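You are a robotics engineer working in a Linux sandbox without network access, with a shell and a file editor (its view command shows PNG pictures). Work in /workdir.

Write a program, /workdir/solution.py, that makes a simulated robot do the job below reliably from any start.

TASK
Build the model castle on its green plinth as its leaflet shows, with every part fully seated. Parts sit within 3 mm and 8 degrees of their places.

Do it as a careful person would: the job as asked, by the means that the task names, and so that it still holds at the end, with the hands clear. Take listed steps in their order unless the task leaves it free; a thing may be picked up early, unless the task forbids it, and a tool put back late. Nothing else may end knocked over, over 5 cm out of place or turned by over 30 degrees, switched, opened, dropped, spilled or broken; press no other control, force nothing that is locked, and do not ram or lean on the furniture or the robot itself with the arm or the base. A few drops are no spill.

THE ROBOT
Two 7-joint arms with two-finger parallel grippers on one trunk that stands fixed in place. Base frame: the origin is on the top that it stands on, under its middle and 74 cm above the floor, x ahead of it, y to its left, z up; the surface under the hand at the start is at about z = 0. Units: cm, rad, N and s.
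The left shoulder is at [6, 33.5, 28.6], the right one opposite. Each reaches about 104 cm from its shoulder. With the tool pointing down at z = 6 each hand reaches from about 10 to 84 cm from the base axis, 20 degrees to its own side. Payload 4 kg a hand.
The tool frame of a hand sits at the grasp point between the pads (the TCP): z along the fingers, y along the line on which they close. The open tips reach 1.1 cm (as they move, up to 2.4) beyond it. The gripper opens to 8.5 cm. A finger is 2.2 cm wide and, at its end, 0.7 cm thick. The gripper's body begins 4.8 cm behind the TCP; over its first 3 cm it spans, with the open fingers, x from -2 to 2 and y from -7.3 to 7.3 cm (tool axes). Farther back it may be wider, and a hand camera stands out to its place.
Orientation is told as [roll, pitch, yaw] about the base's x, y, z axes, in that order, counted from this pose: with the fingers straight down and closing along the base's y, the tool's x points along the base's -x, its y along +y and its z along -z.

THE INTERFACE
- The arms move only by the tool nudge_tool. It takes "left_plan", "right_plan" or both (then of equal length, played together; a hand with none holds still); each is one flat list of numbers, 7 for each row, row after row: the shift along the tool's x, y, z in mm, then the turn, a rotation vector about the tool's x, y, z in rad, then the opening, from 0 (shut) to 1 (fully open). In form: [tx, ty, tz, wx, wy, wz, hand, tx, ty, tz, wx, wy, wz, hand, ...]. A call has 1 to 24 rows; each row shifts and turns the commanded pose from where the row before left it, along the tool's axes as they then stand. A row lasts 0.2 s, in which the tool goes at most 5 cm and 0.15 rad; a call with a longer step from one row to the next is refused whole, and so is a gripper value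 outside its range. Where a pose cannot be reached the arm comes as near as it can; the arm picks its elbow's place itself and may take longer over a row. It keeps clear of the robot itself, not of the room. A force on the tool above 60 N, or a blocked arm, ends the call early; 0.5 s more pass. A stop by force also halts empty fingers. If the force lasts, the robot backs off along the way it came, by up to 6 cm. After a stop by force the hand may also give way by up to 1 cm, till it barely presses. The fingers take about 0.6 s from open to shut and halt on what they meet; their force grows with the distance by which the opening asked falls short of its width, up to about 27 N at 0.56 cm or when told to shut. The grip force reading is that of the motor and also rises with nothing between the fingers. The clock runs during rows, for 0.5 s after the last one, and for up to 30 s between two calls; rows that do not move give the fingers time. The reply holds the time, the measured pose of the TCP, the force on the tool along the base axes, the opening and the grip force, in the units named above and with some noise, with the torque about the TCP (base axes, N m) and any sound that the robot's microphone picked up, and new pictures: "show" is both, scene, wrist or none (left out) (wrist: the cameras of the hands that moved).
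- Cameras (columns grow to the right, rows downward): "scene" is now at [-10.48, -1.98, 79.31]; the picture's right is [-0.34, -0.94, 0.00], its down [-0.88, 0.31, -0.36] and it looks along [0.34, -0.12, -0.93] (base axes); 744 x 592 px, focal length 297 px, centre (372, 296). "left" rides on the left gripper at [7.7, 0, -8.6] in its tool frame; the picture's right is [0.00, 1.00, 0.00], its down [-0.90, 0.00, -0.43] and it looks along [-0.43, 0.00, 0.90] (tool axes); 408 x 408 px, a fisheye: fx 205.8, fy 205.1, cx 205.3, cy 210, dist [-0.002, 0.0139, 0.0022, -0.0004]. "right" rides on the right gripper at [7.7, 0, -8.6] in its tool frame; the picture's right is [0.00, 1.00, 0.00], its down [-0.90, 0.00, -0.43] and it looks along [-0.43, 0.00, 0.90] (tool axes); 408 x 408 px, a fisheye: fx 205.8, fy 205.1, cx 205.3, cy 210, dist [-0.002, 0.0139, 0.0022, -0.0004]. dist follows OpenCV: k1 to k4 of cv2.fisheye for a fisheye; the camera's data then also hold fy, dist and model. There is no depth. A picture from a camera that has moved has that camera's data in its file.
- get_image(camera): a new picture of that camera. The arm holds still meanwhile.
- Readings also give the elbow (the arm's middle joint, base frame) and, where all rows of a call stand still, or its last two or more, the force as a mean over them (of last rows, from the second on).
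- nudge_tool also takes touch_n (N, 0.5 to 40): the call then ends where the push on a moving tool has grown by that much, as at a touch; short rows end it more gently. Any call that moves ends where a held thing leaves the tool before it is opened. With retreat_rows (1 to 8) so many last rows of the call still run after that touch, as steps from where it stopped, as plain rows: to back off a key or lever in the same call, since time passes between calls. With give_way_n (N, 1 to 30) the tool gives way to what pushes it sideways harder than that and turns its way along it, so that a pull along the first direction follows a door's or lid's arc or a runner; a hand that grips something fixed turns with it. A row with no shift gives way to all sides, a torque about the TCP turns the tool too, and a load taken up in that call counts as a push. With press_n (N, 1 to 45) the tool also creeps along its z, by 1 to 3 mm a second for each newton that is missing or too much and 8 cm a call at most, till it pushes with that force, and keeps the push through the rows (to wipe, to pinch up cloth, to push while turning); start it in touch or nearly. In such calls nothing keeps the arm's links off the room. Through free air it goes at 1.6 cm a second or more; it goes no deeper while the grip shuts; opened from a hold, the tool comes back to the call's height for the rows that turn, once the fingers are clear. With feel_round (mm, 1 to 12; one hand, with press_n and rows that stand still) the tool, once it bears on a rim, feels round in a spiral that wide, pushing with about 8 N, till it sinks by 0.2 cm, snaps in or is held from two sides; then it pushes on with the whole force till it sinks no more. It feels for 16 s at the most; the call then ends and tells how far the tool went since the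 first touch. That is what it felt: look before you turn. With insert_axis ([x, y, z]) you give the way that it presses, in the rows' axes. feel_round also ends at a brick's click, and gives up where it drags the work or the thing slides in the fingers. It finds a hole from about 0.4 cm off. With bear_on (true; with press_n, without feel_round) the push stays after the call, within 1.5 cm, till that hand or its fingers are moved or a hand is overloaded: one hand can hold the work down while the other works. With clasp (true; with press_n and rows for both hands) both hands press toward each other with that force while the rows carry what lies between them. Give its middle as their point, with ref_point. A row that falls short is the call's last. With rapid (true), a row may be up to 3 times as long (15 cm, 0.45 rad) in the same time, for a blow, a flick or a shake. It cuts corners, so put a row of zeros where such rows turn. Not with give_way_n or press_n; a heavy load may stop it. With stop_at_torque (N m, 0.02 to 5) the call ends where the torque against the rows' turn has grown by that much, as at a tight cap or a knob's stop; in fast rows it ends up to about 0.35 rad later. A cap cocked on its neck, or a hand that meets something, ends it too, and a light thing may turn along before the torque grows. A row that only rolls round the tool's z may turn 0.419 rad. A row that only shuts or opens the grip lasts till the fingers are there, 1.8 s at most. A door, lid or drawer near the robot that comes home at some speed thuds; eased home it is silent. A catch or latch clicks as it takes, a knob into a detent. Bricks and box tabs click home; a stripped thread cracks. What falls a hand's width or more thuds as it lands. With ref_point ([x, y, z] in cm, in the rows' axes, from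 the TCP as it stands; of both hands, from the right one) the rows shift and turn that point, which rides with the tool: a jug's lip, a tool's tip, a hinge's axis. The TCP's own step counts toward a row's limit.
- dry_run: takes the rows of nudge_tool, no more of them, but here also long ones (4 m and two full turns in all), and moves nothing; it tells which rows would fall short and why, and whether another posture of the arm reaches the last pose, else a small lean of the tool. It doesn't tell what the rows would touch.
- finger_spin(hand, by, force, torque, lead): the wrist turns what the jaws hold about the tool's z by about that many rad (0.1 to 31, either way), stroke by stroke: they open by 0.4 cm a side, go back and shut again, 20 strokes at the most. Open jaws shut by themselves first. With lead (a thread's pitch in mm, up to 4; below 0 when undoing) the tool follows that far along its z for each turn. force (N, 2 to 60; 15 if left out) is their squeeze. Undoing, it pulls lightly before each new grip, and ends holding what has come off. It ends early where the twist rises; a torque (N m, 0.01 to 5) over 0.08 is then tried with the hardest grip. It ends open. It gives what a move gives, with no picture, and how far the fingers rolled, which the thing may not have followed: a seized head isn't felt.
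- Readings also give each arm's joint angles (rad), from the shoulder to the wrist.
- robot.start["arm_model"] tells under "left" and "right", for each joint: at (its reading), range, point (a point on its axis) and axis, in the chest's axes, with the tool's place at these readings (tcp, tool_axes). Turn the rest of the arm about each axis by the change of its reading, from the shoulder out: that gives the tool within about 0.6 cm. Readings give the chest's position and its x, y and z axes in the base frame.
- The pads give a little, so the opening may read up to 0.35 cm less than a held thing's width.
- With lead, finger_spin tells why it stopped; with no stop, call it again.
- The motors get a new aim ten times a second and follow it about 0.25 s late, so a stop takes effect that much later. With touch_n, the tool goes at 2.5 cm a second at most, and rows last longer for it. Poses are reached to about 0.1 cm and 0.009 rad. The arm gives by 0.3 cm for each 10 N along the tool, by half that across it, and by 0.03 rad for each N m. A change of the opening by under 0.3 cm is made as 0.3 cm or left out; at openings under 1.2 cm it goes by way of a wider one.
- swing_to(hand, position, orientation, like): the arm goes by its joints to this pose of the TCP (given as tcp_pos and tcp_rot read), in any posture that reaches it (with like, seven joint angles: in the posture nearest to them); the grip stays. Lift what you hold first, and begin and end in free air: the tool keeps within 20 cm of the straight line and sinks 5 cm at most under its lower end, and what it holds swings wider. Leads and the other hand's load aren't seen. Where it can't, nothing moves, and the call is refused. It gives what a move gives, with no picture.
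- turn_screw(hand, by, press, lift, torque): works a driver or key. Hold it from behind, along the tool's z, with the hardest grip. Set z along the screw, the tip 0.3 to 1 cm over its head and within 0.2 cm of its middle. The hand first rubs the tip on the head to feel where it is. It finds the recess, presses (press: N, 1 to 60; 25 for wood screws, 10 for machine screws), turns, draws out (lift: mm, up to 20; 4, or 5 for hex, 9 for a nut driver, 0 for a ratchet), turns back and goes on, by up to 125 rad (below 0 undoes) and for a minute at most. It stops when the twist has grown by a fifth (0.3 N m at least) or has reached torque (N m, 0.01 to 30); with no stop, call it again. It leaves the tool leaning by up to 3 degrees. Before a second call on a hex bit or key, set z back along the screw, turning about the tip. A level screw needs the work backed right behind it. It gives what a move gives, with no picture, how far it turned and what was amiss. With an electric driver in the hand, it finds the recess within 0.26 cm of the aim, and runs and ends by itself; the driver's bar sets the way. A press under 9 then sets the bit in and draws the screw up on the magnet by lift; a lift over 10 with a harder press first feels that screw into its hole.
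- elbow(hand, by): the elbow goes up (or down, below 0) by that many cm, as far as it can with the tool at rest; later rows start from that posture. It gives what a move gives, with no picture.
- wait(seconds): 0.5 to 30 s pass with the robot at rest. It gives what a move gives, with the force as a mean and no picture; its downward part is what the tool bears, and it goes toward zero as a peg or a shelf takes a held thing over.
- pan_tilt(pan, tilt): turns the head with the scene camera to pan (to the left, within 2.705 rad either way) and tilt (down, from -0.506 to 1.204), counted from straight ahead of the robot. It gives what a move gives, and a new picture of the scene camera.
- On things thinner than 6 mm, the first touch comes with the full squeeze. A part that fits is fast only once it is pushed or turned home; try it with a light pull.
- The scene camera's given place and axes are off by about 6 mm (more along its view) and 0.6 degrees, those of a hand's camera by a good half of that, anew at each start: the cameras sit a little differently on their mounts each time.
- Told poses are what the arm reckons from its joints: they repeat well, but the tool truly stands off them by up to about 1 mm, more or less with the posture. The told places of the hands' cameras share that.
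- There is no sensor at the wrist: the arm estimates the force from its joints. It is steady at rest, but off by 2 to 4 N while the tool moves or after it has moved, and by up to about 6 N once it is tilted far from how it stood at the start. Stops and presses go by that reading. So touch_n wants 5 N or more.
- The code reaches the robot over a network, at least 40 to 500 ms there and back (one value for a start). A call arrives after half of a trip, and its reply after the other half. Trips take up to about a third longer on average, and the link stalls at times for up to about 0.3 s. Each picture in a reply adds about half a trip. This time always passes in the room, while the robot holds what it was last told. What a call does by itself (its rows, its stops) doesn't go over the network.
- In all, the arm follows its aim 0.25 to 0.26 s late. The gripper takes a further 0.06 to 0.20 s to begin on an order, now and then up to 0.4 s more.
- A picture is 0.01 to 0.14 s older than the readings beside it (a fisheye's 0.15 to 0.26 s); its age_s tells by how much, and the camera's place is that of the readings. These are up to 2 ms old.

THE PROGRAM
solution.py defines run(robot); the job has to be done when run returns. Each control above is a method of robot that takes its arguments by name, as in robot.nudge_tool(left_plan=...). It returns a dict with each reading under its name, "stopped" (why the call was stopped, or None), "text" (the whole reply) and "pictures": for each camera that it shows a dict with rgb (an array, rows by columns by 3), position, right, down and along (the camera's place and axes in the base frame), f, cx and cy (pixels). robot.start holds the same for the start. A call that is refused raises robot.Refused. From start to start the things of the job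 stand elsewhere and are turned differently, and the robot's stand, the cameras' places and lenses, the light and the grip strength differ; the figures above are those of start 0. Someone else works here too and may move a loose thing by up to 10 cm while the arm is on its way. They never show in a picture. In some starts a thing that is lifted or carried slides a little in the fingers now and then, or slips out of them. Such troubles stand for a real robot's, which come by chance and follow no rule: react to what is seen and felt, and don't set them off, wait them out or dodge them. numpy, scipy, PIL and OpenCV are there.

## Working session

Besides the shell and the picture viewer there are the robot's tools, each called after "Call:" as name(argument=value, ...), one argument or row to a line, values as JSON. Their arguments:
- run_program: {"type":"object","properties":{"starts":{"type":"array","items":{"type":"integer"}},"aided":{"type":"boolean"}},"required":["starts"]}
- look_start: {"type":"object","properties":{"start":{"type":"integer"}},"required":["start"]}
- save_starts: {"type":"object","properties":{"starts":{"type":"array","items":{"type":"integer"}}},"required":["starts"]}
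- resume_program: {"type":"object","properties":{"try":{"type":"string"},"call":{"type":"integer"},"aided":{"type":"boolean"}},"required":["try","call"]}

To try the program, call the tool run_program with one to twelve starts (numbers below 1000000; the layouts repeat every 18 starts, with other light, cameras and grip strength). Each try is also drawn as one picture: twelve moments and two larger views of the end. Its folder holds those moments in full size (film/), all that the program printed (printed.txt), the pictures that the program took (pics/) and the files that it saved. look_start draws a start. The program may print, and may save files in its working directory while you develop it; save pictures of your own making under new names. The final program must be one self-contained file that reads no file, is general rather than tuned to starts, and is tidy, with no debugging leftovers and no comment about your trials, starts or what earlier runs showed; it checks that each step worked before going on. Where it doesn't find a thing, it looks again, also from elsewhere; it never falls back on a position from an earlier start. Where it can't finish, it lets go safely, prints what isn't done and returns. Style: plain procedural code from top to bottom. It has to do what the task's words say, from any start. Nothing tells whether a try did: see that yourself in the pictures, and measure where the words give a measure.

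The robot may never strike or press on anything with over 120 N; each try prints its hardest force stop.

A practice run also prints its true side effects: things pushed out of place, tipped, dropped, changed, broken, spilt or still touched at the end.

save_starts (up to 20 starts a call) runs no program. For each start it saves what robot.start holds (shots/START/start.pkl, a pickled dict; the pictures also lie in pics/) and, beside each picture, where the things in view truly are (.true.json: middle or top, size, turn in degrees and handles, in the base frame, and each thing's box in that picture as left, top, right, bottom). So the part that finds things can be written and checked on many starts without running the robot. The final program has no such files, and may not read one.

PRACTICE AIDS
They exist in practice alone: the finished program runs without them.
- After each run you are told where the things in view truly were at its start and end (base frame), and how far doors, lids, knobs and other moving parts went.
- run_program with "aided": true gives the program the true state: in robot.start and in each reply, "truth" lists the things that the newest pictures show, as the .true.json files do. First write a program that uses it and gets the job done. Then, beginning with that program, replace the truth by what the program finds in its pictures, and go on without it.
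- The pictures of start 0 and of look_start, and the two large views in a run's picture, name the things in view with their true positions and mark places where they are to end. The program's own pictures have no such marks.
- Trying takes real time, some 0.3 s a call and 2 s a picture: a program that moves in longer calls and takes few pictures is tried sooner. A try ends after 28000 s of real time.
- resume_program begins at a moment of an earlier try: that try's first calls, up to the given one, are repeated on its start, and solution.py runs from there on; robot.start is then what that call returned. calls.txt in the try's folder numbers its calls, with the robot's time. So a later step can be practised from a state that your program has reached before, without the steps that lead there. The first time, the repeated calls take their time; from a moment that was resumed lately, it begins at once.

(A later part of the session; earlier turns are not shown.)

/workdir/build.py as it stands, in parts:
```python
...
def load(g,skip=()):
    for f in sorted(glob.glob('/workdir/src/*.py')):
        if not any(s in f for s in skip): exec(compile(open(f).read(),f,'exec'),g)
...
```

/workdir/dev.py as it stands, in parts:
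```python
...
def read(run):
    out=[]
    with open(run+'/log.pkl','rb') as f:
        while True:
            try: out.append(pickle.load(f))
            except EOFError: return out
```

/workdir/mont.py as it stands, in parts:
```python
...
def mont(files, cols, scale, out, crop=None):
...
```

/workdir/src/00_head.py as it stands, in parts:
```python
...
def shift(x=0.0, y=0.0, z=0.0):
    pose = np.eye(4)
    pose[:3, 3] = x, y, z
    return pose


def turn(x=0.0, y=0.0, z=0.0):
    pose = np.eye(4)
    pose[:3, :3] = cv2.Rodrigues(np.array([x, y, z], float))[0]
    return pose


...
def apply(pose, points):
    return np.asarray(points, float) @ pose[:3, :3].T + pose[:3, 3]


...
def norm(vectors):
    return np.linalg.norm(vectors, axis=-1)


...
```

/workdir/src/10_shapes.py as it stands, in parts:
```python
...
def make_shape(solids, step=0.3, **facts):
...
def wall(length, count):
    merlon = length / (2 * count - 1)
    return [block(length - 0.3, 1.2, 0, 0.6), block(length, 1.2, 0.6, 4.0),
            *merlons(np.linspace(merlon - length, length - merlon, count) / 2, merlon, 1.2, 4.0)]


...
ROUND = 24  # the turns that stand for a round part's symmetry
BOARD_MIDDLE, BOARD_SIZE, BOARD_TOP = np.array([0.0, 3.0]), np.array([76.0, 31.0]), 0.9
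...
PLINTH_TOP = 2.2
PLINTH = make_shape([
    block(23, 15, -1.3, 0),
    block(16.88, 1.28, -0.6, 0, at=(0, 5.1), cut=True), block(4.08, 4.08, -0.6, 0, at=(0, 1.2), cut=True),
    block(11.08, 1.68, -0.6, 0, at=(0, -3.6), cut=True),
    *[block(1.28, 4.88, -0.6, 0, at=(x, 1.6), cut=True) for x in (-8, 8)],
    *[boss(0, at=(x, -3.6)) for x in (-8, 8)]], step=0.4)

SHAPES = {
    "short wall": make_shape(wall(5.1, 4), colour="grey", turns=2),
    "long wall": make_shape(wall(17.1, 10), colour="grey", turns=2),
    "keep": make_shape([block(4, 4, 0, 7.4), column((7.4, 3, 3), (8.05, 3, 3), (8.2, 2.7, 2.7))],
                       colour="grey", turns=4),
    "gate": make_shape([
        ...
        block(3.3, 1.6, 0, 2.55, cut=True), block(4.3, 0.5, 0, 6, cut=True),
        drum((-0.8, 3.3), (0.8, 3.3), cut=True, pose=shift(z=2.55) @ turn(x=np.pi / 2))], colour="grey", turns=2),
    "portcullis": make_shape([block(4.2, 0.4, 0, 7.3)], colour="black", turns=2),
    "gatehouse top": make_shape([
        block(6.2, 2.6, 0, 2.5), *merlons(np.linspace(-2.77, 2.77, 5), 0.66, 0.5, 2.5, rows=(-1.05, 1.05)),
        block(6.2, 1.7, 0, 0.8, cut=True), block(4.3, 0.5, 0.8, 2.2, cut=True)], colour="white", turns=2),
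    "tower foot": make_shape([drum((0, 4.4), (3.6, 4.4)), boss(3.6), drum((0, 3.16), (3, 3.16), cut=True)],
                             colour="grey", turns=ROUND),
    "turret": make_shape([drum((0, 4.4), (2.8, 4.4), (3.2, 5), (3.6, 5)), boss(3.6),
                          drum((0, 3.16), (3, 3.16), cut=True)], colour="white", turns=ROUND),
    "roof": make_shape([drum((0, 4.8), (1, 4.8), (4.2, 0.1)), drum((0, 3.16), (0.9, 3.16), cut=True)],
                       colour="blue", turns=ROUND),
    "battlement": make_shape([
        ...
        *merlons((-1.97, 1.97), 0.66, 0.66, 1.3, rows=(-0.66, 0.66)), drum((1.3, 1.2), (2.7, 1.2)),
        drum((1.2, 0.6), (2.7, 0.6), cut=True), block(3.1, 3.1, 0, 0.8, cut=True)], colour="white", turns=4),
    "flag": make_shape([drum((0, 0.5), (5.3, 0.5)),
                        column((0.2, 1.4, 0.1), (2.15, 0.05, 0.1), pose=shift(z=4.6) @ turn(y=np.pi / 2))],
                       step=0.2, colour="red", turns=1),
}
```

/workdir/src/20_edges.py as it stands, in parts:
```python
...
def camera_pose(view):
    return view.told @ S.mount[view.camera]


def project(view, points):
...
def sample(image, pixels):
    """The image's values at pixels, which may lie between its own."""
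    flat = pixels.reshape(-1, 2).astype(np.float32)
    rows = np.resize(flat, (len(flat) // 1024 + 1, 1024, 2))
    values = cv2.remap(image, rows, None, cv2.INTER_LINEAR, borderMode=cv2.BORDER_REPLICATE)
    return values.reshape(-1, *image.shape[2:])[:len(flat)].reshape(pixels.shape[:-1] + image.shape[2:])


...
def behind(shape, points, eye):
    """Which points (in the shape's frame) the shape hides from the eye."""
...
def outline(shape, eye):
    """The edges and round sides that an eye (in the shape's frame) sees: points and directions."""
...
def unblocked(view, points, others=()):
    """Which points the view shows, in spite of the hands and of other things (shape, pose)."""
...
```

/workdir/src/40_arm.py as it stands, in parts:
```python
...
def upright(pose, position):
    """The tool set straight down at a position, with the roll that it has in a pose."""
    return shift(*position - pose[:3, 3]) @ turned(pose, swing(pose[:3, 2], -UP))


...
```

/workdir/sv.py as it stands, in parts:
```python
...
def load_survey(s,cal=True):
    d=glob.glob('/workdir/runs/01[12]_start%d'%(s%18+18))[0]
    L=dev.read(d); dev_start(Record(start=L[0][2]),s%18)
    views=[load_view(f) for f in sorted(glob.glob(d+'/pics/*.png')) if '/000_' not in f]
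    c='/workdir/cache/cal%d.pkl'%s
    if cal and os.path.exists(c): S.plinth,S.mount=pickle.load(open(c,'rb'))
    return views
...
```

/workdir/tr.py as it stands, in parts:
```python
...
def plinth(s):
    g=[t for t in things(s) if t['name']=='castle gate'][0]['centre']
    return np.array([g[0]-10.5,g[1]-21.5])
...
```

```bash
cd /workdir && cat devinit.py fake.py survey_exp.py sv.py build.py dev.py tr.py mont.py; cat solution.py | head -40
```

```text
from tr import things as _things, plinth as _plinth
TRUE={'short castle wall':'short wall','long castle wall':'long wall','castle keep':'keep','castle gate':'gate','portcullis':'portcullis','gatehouse top':'gatehouse top','grey tower foot':'tower foot','white turret':'turret','blue turret roof':'roof','keep battlement':'battlement','red flag':'flag'}
def true_pose(t):
    sh=SHAPES[TRUE[t['name']]]
    return shift(*t['centre'])@turn(z=np.radians(t['yaw']))@turn(x=np.radians(t['tilt']) if t['tilt']>60 else 0)@shift(*-sh.middle)
def dev_start(robot, s):
    S.robot=robot; S.reading=robot.start
    S.arm_model={h:{k:np.array(v) for k,v in robot.start['arm_model'][h].items()} for h in HANDS}
    S.chest=np.array(robot.start['chest position'])
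    S.command={h:tool(h) for h in HANDS}; S.grip={h:1. for h in HANDS}; S.held={h:None for h in HANDS}
    p=_plinth(s); S.plinth=shift(p[0],p[1],2.2)@turn(z=-np.pi/2)
    S.robot_points=robot_points(); S.mount={c:np.eye(4) for c in ('left','right','scene')}
    S.parts=[]
    global FURNITURE, LEAFLET
    FURNITURE=PLINTH.skin
    S.leaflet=S.plinth@shift(0,22.5,-2.2)@turn(x=-0.468)
    LEAFLET=Record(skin=box_points(np.array([[(-27,27),(0,.5),(0,29.7)]]),1.5))
    for t in _things(s):
        if t['name'] not in TRUE: continue
        S.parts.append(Record(name=TRUE[t['name']],pose=true_pose(t),shape=SHAPES[TRUE[t['name']]],tilt=t['tilt']))
def cam_at(target,R,dist,up):
    a=np.arctan2(-0.431,0.9024)+up
    T=R.copy(); T[:3,3]=np.array(target,float)-R[:3,:3]@(np.array([np.sin(a),0,np.cos(a)])*dist+[7.7,0,-8.6]); return T
"""Kinematic stand-in for the robot (development only); exec() after build.load."""
from tr import start as _start
class FakeRobot:
    class Refused(Exception): pass
    def __init__(s,n):
        s.start=_start(n); s.r={k:v for k,v in s.start.items() if k!='pictures'}; s.calls=0; s.rows=0
        s.q={h:np.array(s.start[h+'_joint angles']) for h in HANDS}; s.cmd={}
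        for h in HANDS:
            p=shift(*s.r[h+'_tcp_pos']); p[:3,:3]=Rotation.from_euler('xyz',s.r[h+'_tcp_rot']).as_matrix(); s.cmd[h]=p@turn(y=np.pi)
    def nudge_tool(s,**kw):
        s.calls+=1; s.r=dict(s.r); s.r['stopped']=None; s.r['text']=''
        for h in HANDS:
            if h+'_plan' not in kw: continue
            R=np.array(kw[h+'_plan']).reshape(-1,7); assert len(R)<=24; s.rows+=len(R)
            for r in R:
                assert norm(r[:3])<=50 and norm(r[3:6])<=.15,r
                g=s.cmd[h]@shift(*r[:3]/10)@turn(*r[3:6]); globals().update(JOINT_MARGIN=0); P=follow(h,s.q[h],[g]); globals().update(JOINT_MARGIN=.08)
                if P is None: s.r['text']='out of reach'; break
                s.cmd[h]=g; s.q[h]=P[0].joints
            s.r[h+'_tcp_pos']=s.cmd[h][:3,3].copy(); s.r[h+'_tcp_rot']=Rotation.from_matrix((s.cmd[h]@turn(y=-np.pi))[:3,:3]).as_euler('xyz')
            s.r[h+'_joint angles']=s.q[h]; s.r[h+'_grip_width']=R[-1,6]*8.5
        return s.r
    def swing_to(s,hand,position,orientation,like):
        h=hand; s.swings=getattr(s,'swings',0)+1; s.calls+=1; s.r=dict(s.r)
        s.q[h]=np.array(like); s.cmd[h]=arm_pose(h,s.q[h])[0]; s.r[h+'_tcp_pos']=np.array(position); s.r[h+'_tcp_rot']=orientation; s.r[h+'_joint angles']=s.q[h]; return s.r
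    def elbow(s,**k): print('ELBOW'); return s.r
    def get_image(s,camera): return {}
    def pan_tilt(s,**k): return s.r
def park(h): travel(h,pointing_down((38,SIDE[h]*(36 if h=='left' else min(36,48-S.plinth[1,3])),42),SIDE[h]*.3))
def do_survey(robot):
    px,py=S.plinth[:2,3]
    for h in ('right','left'):
        park(OTHER[h]); s=SIDE[h]
        spots=[(12,40),(2,30),(-8,40),(-8,20),(12,20),(2,10),(12*s+2-0*s,0)]
        spots[-1]=(12,0) if s>0 else (-8,0)
        for dx,dy in spots:
            for extra in (0,3,6,9,None):
                if extra is None: print('skip',h,dx,dy); break
                try: travel(h,pointing_down((px+dx+7.7+extra,py+s*dy,22),s*.45)@shift(0,0,0)); robot.get_image(camera=h); break
                except Trouble as e: print(h,dx,dy,extra,e)
        for yaw in (0.3,1.7,3.14):
            for back in (0,3,6,None):
                if back is None: print('skip',h,yaw); break
                T=pointing_down((px+back,py,13+back),s*yaw)@shift(x=-6)
                try: travel(h,T); robot.get_image(camera=h); break
                except Trouble as e: print(h,yaw,back,e)
    park('left')
    for pan in (0.3,-.3): S.reading=robot.pan_tilt(pan=pan,tilt=1.2)
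"""exec after build.load: loads survey data"""
from cam import load as _load
import glob, dev, pickle, os
exec(open('/workdir/devinit.py').read())
np.set_printoptions(precision=2,suppress=True,linewidth=200)
CAMT=frame([0,1,0],[-.9024,0,-.431],[-.431,0,.9024],[7.7,0,-8.6])
def load_view(f,width=8.5):
    cam=f.split('_')[-1][:-4]; v=make_view(_load(f),None if cam=='scene' else cam); v.file=f
    if cam!='scene': v.tool=v.told@inv(CAMT); v.blockers=[(hand_boxes(width)[:-2],v.tool)]
    return v
def load_survey(s,cal=True):
    d=glob.glob('/workdir/runs/01[12]_start%d'%(s%18+18))[0]
    L=dev.read(d); dev_start(Record(start=L[0][2]),s%18)
    views=[load_view(f) for f in sorted(glob.glob(d+'/pics/*.png')) if '/000_' not in f]
    c='/workdir/cache/cal%d.pkl'%s
    if cal and os.path.exists(c): S.plinth,S.mount=pickle.load(open(c,'rb'))
    return views
def draw(v,things,z=2,col=(0,0,255)):
    im=cv2.resize(v.rgb[:,:,::-1],None,fx=z,fy=z,interpolation=cv2.INTER_CUBIC)
    for sh,p in things:
        e=seen_edges(v,sh,p)
        if len(e[0]):
          for u in project(v,apply(p,e[0])): cv2.circle(im,tuple(((u+.5)*z-.5).round().astype(int)),1 if z>3 else 0,col,-1)
    return im
def crop(v,im,c,r,z):
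    u=((project(v,c)+.5)*z).astype(int); p=cv2.copyMakeBorder(im,600,600,600,600,0); u=np.clip(u+600,r,np.array(p.shape[1::-1])-r); return p[u[1]-r:u[1]+r,u[0]-r:u[0]+r]
import glob,sys
def source(skip=()):
    return ''.join(open(f).read() for f in sorted(glob.glob('/workdir/src/*.py')) if not any(s in f for s in skip))
def load(g,skip=()):
    for f in sorted(glob.glob('/workdir/src/*.py')):
        if not any(s in f for s in skip): exec(compile(open(f).read(),f,'exec'),g)
if __name__=='__main__':
    open('/workdir/solution.py','w').write(source().rstrip()+'\n')
"""Logging proxy for the robot (development only)."""
import pickle, os, time
class Log:
    def __init__(s, robot, verbose=False):
        s._r=robot; s.start=robot.start; s.Refused=robot.Refused; s.log=[]; s.verbose=verbose
        s._f=open('log.pkl','wb'); s.n=0
        pickle.dump(('start',{},{k:v for k,v in robot.start.items() if k!='pictures'}),s._f)
    def __getattr__(s,name):
        f=getattr(s._r,name)
        def call(**kw):
            s.n+=1
            try: r=f(**kw)
            except s.Refused as e:
                pickle.dump((name,kw,{'refused':str(e)}),s._f); s._f.flush(); print('  [%d] REFUSED'%s.n,name,str(e)[:300]); raise
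            pickle.dump((name,kw,{k:v for k,v in r.items() if k!='pictures'}),s._f); s._f.flush()
            return r
        return call
def read(run):
    out=[]
    with open(run+'/log.pkl','rb') as f:
        while True:
            try: out.append(pickle.load(f))
            except EOFError: return out
import json, pickle, numpy as np
def things(s):
    out=[];seen=set()
    for c in ['scene','left','right']:
        for t in json.load(open(f'/workdir/shots/{s}/pics/000_{c}.true.json'))['things']:
            k=(t['name'],tuple(t['centre']))
            if k not in seen: seen.add(k); out.append(t)
    return out
def plinth(s):
    g=[t for t in things(s) if t['name']=='castle gate'][0]['centre']
    return np.array([g[0]-10.5,g[1]-21.5])
def start(s): return pickle.load(open(f'/workdir/shots/{s}/start.pkl','rb'))
import sys, cv2, numpy as np
def mont(files, cols, scale, out, crop=None):
    ims=[]
    for f in files:
        im=cv2.imread(f) if isinstance(f,str) else f
        if crop: im=im[crop[1]:crop[3],crop[0]:crop[2]]
        im=cv2.resize(im,None,fx=scale,fy=scale,interpolation=cv2.INTER_CUBIC if scale>1 else cv2.INTER_AREA)
        if isinstance(f,str): cv2.putText(im,f.split('/')[-1][:-4],(4,14),0,0.45,(0,255,255),1)
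        ims.append(im)
    h=max(i.shape[0] for i in ims); w=max(i.shape[1] for i in ims)
    rows=(len(ims)+cols-1)//cols
    M=np.zeros((rows*h,cols*w,3),np.uint8)
    for k,i in enumerate(ims):
        M[k//cols*h:k//cols*h+i.shape[0],k%cols*w:k%cols*w+i.shape[1]]=i
    cv2.imwrite(out,M)
if __name__=='__main__':
    mont(sys.argv[4:],int(sys.argv[1]),float(sys.argv[2]),sys.argv[3])
import sys,os; sys.path.insert(0,'/workdir')
import build, dev, pickle; build.load(globals()); exec(open('/workdir/devinit.py').read()); exec(open('/workdir/survey_exp.py').read())
def run(robot):
    import time; t=time.time()
    s=int(os.getcwd().split('start')[-1]); robot=dev.Log(robot); dev_start(robot,s%18); do_survey(robot); print('real',time.time()-t)
```

```bash
cd /workdir && ls runs/011_start21/pics | grep png | tr '\n' ' '; python3 mont.py 4 0.95 v/a.png $(ls runs/011_start21/pics/*.png | grep -v 000_ | grep -v scene | head -16)
```

```text
000_left.png 000_right.png 000_scene.png 007_right.png 009_right.png 011_right.png 014_right.png 016_right.png 018_right.png 021_right.png 023_right.png 025_right.png 028_right.png 035_left.png 040_left.png 046_left.png 048_left.png 050_left.png 053_left.png 055_left.png 058_left.png 060_left.png 063_left.png 066_scene.png 067_scene.png 
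```

View /workdir/v/a.png

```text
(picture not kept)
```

```bash
cd /workdir && python3 mont.py 2 1.05 v/b.png runs/011_start21/pics/000_scene.png $(ls runs/011_start21/pics/*scene.png | grep -v 000_) runs/011_start24/pics/000_scene.png
```

```text
(no output)
```

View /workdir/v/b.png

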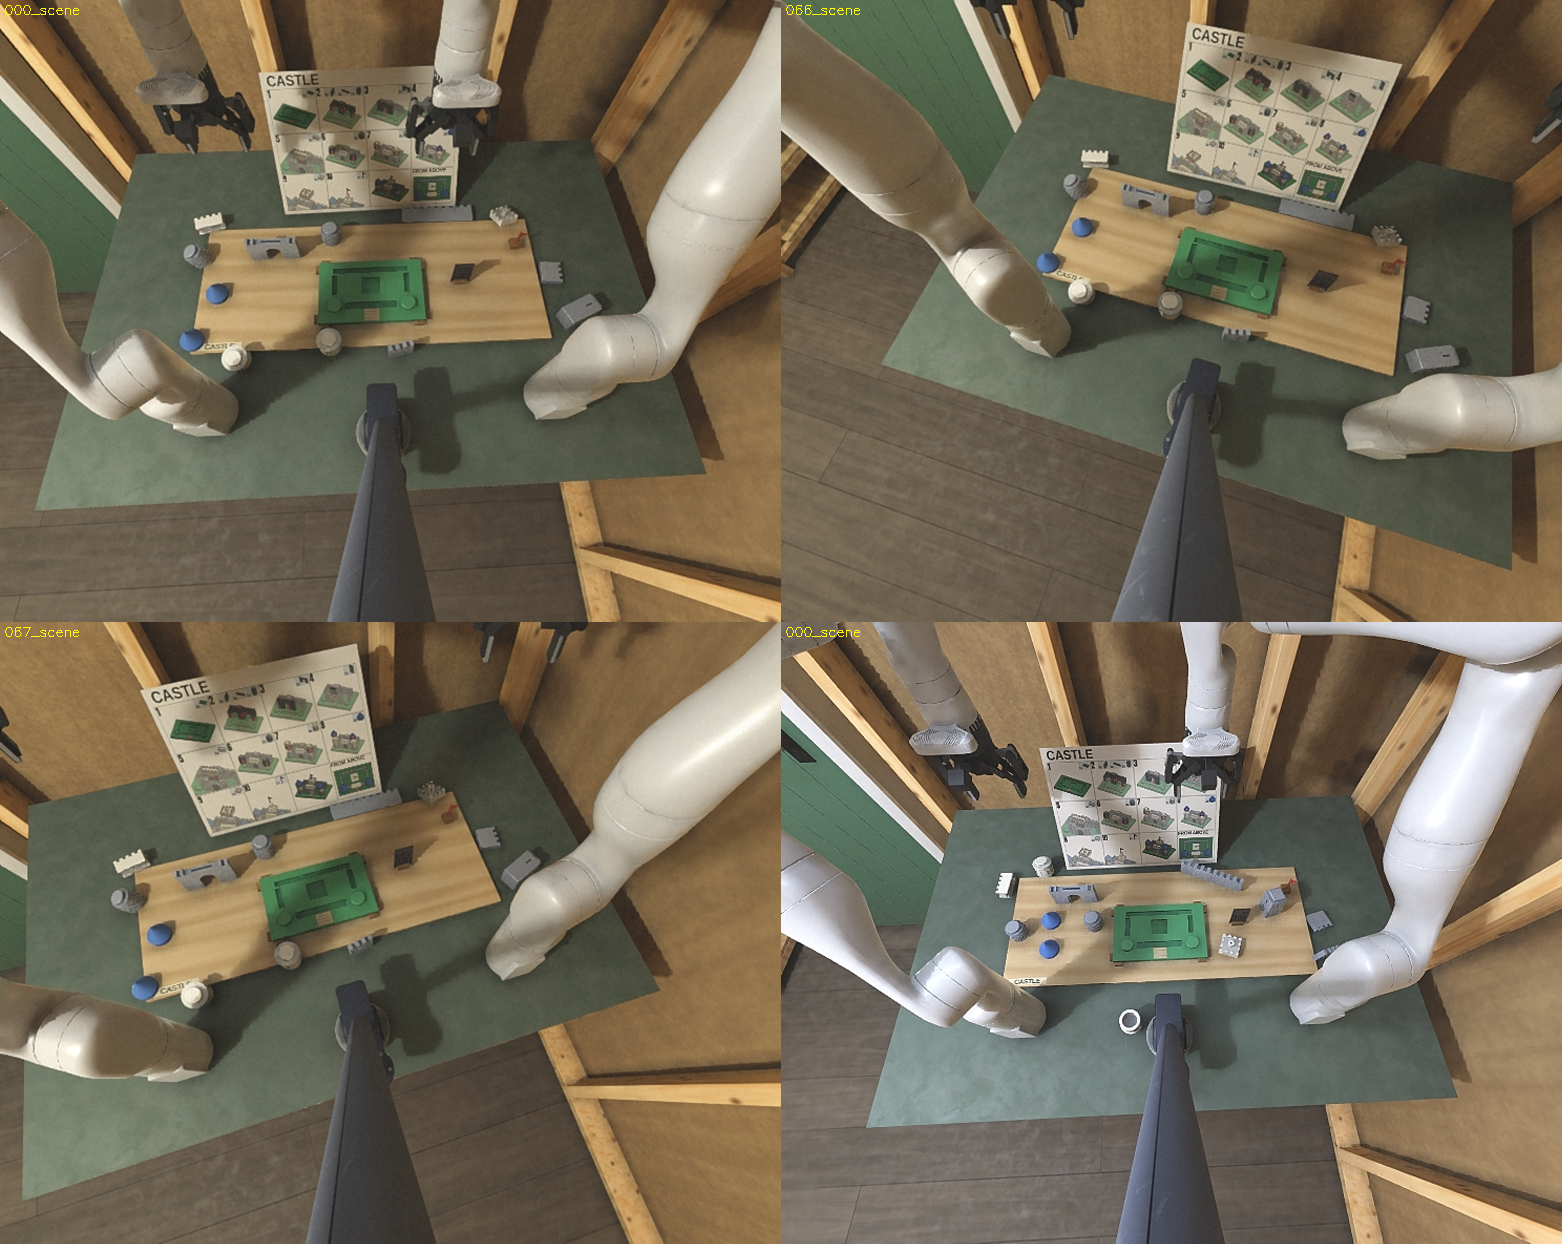

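```bash
cd /workdir && cat refpose.py && python3 - <<'E'
import re
s=open('src/10_shapes.py').read()
s=s.replace('''SHAPES = {
    "short wall": make_shape(wall(5.1, 4), colour="grey", turns=2),
    "long wall": make_shape(wall(17.1, 10), colour="grey", turns=2),''','''# The ways in which a part can rest, as turns from upright.
UPRIGHT, ON_FACE, ON_END, ON_HEAD = np.eye(4), turn(x=np.pi / 2), turn(y=np.pi / 2), turn(x=np.pi)

SHAPES = {
    "short wall": make_shape(wall(5.1, 4), colour="grey", turns=2, rests=(UPRIGHT, ON_FACE, ON_END, ON_HEAD)),
    "long wall": make_shape(wall(17.1, 10), colour="grey", turns=2, rests=(UPRIGHT, ON_FACE, ON_HEAD)),''')
s=s.replace('''colour="grey", turns=4),''','''colour="grey", turns=4, rests=(UPRIGHT, ON_FACE, ON_HEAD)),''')
s=s.replace('''turn(x=np.pi / 2))], colour="grey", turns=2),''','''turn(x=np.pi / 2))],
        colour="grey", turns=2, rests=(UPRIGHT, ON_FACE)),''')
s=s.replace('''colour="black", turns=2),''','''colour="black", turns=2, rests=(UPRIGHT, ON_FACE)),''')
s=s.replace('''cut=True)], colour="white", turns=2),''','''cut=True)],
        colour="white", turns=2, rests=(UPRIGHT, ON_FACE, ON_END, ON_HEAD)),''')
s=s.replace('''colour="grey", turns=ROUND),''','''colour="grey", turns=ROUND, rests=(UPRIGHT, ON_FACE, ON_HEAD)),''')
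s=s.replace('''cut=True)], colour="white", turns=ROUND),''','''cut=True)],
                         colour="white", turns=ROUND, rests=(UPRIGHT, ON_FACE, ON_HEAD)),''')
s=s.replace('''colour="blue", turns=ROUND),''','''colour="blue", turns=ROUND, rests=(UPRIGHT, turn(x=2.2))),''')
s=s.replace('''cut=True)], colour="white", turns=4),''','''cut=True)],
        colour="white", turns=4, rests=(UPRIGHT, ON_FACE, turn(x=2.75))),''')
s=s.replace('''colour="red", turns=1),''','''colour="red", turns=1, rests=(UPRIGHT, ON_FACE)),''')
open('src/10_shapes.py','w').write(s)
E
cat > src/30_finding.py <<'E'


# ---------------------------------------------------------------- finding the parts

CELL = 0.3
LEVELS = np.arange(0, 10.6, 0.45)
# Colours against that of the wooden board (warmth, greenness, lightness): their means and spreads.
COLOURS = {
    "grey": ((-0.46, -0.07, -0.05), (0.10, 0.022, 0.25)),
    "white": ((-0.35, -0.05, 0.25), (0.10, 0.02, 0.25)),
    "black": ((-0.23, -0.06, -0.95), (0.15, 0.03, 0.25)),
    "blue": ((-0.95, -0.11, -0.35), (0.25, 0.05, 0.4)),
    "red": ((0.25, -0.2, -0.3), (0.25, 0.05, 0.4)),
    "wood": ((0.02, 0.0, -0.15), (0.12, 0.025, 0.4)),
    "mat": ((-0.35, 0.03, -0.55), (0.12, 0.025, 0.4)),
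    "green": ((-0.6, 0.4, -0.4), (0.25, 0.15, 0.4)),
}
PART_COLOURS = list(COLOURS)[:5]


def tints(rgb):
    red, green, blue = np.moveaxis(np.log(np.asarray(rgb, np.float32) + 6), -1, 0)
    return np.stack([red - blue, green - (red + blue) / 2, (red + green + blue) / 3], -1)


def measure_wood(views):
    """Takes the board's colour in each camera as the reference for all colours."""
    spots = (np.random.default_rng(0).random((600, 2)) - 0.5) * BOARD_SIZE + BOARD_MIDDLE
    spots = spots[(abs(spots) > PLINTH.bounds[:2, 1] + 2).any(1)]
    spots = apply(S.plinth, np.c_[spots, np.full(len(spots), BOARD_TOP - PLINTH_TOP)])
    for camera in {view.camera for view in views}:
        seen = [sample(v.smooth, project(v, spots))[unblocked(v, spots)] for v in views if v.camera == camera]
        S.wood[camera] = np.median(tints(np.vstack(seen)), 0)


def likeness(view, rgb):
    """How much each colour sample is like each of the parts' colours, from 0 to 1."""
    means, spreads = np.array(list(COLOURS.values()), np.float32).transpose(1, 0, 2)
    off = (tints(rgb)[..., None, :] - S.wood[view.camera] - means) / spreads
    odds = (1 + (off ** 2).sum(-1) / 6) ** -4
    return odds[..., :len(PART_COLOURS)] / (odds.sum(-1, keepdims=True) + 0.003)


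def top_view(view, corner, size):
    """A view drawn on the table's plane: where it has edges (as doubled directions) and part colours."""
    xs, ys = (corner[k] + CELL * np.arange(size[k]) for k in (0, 1))
    spots = np.stack(np.meshgrid(xs, ys, 0.0), -1)[:, :, 0]
    image = sample(view.smooth, project(view, spots))
    dx, dy = (cv2.Sobel(image, -1, *d, scale=1 / 8) / (norm(image)[..., None] + 90) for d in ((1, 0), (0, 1)))
    edges = np.stack([(dy * dy - dx * dx).sum(-1), -2 * (dx * dy).sum(-1)], -1)
    edges /= norm(edges)[..., None] + 0.02 ** 2
    clear = cv2.resize(np.float32(unblocked(view, spots[1::3, 1::3].reshape(-1, 3)).reshape(spots[1::3, 1::3].shape[:2])),
                       tuple(size)) > 0.99
    weight = np.float32(clear * (25 / np.maximum(norm(spots - camera_pose(view)[:3, 3]), 20)) ** 2)[..., None]
    return np.dstack([edges, likeness(view, image), np.ones_like(weight)]) * weight


def evidence(views, corner, size):
    """The mean of the top views at each of the heights: levels x rows x columns x channels."""
    total = np.zeros((len(LEVELS), size[1], size[0], 3 + len(PART_COLOURS)), np.float32)
    for view in views:
        eye = camera_pose(view)[:3, 3]
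        plan = top_view(view, corner - 20 * CELL, size + 40)
        for level, z in zip(total, LEVELS):
            scale = eye[2] / max(eye[2] - z, 1)
            warp = np.c_[np.eye(2) * scale, (corner - eye[:2]) * (scale - 1) / CELL + 20]
            level += cv2.warpAffine(plan, warp, tuple(size), flags=cv2.INTER_LINEAR | cv2.WARP_INVERSE_MAP)
    return total[..., :-1] / (total[..., -1:] + 0.2)


def resting(shape, rest, yaw):
    """The pose of a shape that rests at height 0 with its middle over the origin."""
    pose = turn(z=yaw) @ rest @ shift(*-shape.middle)
    return shift(z=-apply(pose, shape.skin)[:, 2].min()) @ pose


def faces_up(shape, pose):
    """Points on a shape that are seen from all round above it."""
    points = shape.skin[:-len(shape.edges[0])]
    for eye in apply(inv(pose), apply(pose, shape.middle) + [(15, 15, 60), (-15, 15, 60), (0, -21, 60)]):
        points = points[~behind(shape, points + 0.15 * pose[2, :3], eye)]
    return points


def templates(shape):
    """For each way to rest and each yaw: the pose, and where the evidence should show the shape."""
    for rest in shape.rests:
        pose = resting(shape, rest, 0)
        eyes = apply(inv(pose), [(11, 11, 30), (-11, 11, 30), (11, -11, 30), (-11, -11, 30)])
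        points, along, _ = (np.vstack(a) for a in zip(*[outline(shape, eye) for eye in eyes]))
        level = abs(along @ pose[2, :3]) < 0.5
        points, along, tops = points[level], along[level], faces_up(shape, pose)
        pick = np.random.default_rng(0)
        some, few = pick.permutation(len(points))[:70], pick.permutation(len(tops))[:25]
        span = 2 * np.pi / (shape.turns if abs(rest[2, 2]) > 0.99 else 1)
        count = 1 if span < 0.3 else int(span * norm(apply(pose, shape.skin)[:, :2]).max() / 0.5) + 1
        for yaw in np.arange(count) * span / count:
            turned_pose = turn(z=yaw) @ pose
            way = along[some] @ turned_pose[:3, :3].T
            yield Record(pose=turned_pose, rest=rest, edges=apply(turned_pose, points[some]),
                         angles=np.arctan2(way[:, 1], way[:, 0]), tops=apply(turned_pose, tops[few]),
                         length=len(points) / 4 * 0.3, area=len(tops) * 0.16)
E
cat > t1.py <<'E'
import build,time,sys; build.load(globals()); exec(open('sv.py').read())
from mont import mont
S.wood={}
ims=[]
for s in map(int,sys.argv[1:]):
    V=load_survey(s); t=time.time(); measure_wood(V)
    corner=S.plinth[:2,3]-(32,56); size=np.array([66,112])*10//3
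    E=evidence(V,corner,size); print(time.time()-t, E.shape)
    col=np.array([(255,200,160),(120,255,255),(255,0,255),(255,0,0),(0,0,255)])
    c=E[2:,:,:,2:].max(0); ims.append(np.uint8(np.clip(c@col,0,255)).transpose(1,0,2)[::-1,::-1].copy())
    e=norm(E[2:,:,:,:2]).max(0); ims.append(cv2.cvtColor(np.uint8(e*255),cv2.COLOR_GRAY2BGR).transpose(1,0,2)[::-1,::-1].copy())
mont(ims,2,2,'v/a.png')
for n,sh in SHAPES.items(): print(n,len(list(templates(sh))),end='; ')
E
python3 t1.py 3 6 10
```

```text
import build,time; build.load(globals()); exec(open('sv.py').read())
from mont import mont
def near_views(V,p,n=6):
    c=apply(p.pose,p.shape.middle); ok=[v for v in V if v.camera!='scene' and unblocked(v,c[None]+UP*2)[0] and unblocked(v,c[None]-UP*2)[0]]
    return sorted(ok,key=lambda v:norm(camera_pose(v)[:3,3]-c))[:n]
REF={}; ims=[]
for s in range(18):
    V=load_survey(s); T=[t for t in _things(s) if t['name'] in TRUE]; REF[s]=[]
    for p,t in zip(S.parts,T):
        c=np.array(t['centre']); vs=near_views(V,p); tilt=np.radians(t['tilt']); H=[]
        if t['tilt']<3: H=[turn(z=np.radians(t['yaw']))]
        elif t['tilt']>177: H=[turn(x=np.pi)]
        elif t['tilt']<60: H=[turn(z=a)@turn(x=tilt)@turn(z=-a+np.radians(t['yaw'])) for a in np.arange(8)*np.pi/4]
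        else: H=[turn(z=np.radians(t['yaw'])+a)@turn(x=tl)@turn(z=b) for a in np.arange(4)*np.pi/2 for b in (0,np.pi/2) for tl in {tilt,np.pi-tilt}]
        R=[]
        for h in H:
            p0=shift(*c)@h@shift(*-p.shape.middle)
            f=fit_pose(p.shape,p0,vs,[.1]*3+[.15]*3,(4,3,2,2)); R.append(f)
        f=max(R,key=lambda f:f.support); REF[s].append((p.name,f.pose))
        d=apply(f.pose,p.shape.middle)-c; tl=np.degrees(np.arccos(np.clip(f.pose[2,2],-1,1)))
        if f.support<.55 or norm(d)>.16 or abs(tl-t['tilt'])>2.5: print(s,p.name,len(vs),round(f.support,2),d,round(tl),t['tilt'])
        if s in(3,13): v=vs[0]; ims.append(crop(v,draw(v,[(p.shape,f.pose)],4),c,120,4))
pickle.dump(REF,open('cache/ref.pkl','wb')); mont(ims,8,1,'v/a.png')
2.638195753097534 (24, 373, 220, 7)
2.6997592449188232 (24, 373, 220, 7)
2.5822160243988037 (24, 373, 220, 7)
short wall 108; long wall 220; keep 76; gate 116; portcullis 67; gatehouse top 114; tower foot 42; turret 42; roof 42; battlement 89; flag 52; 
```

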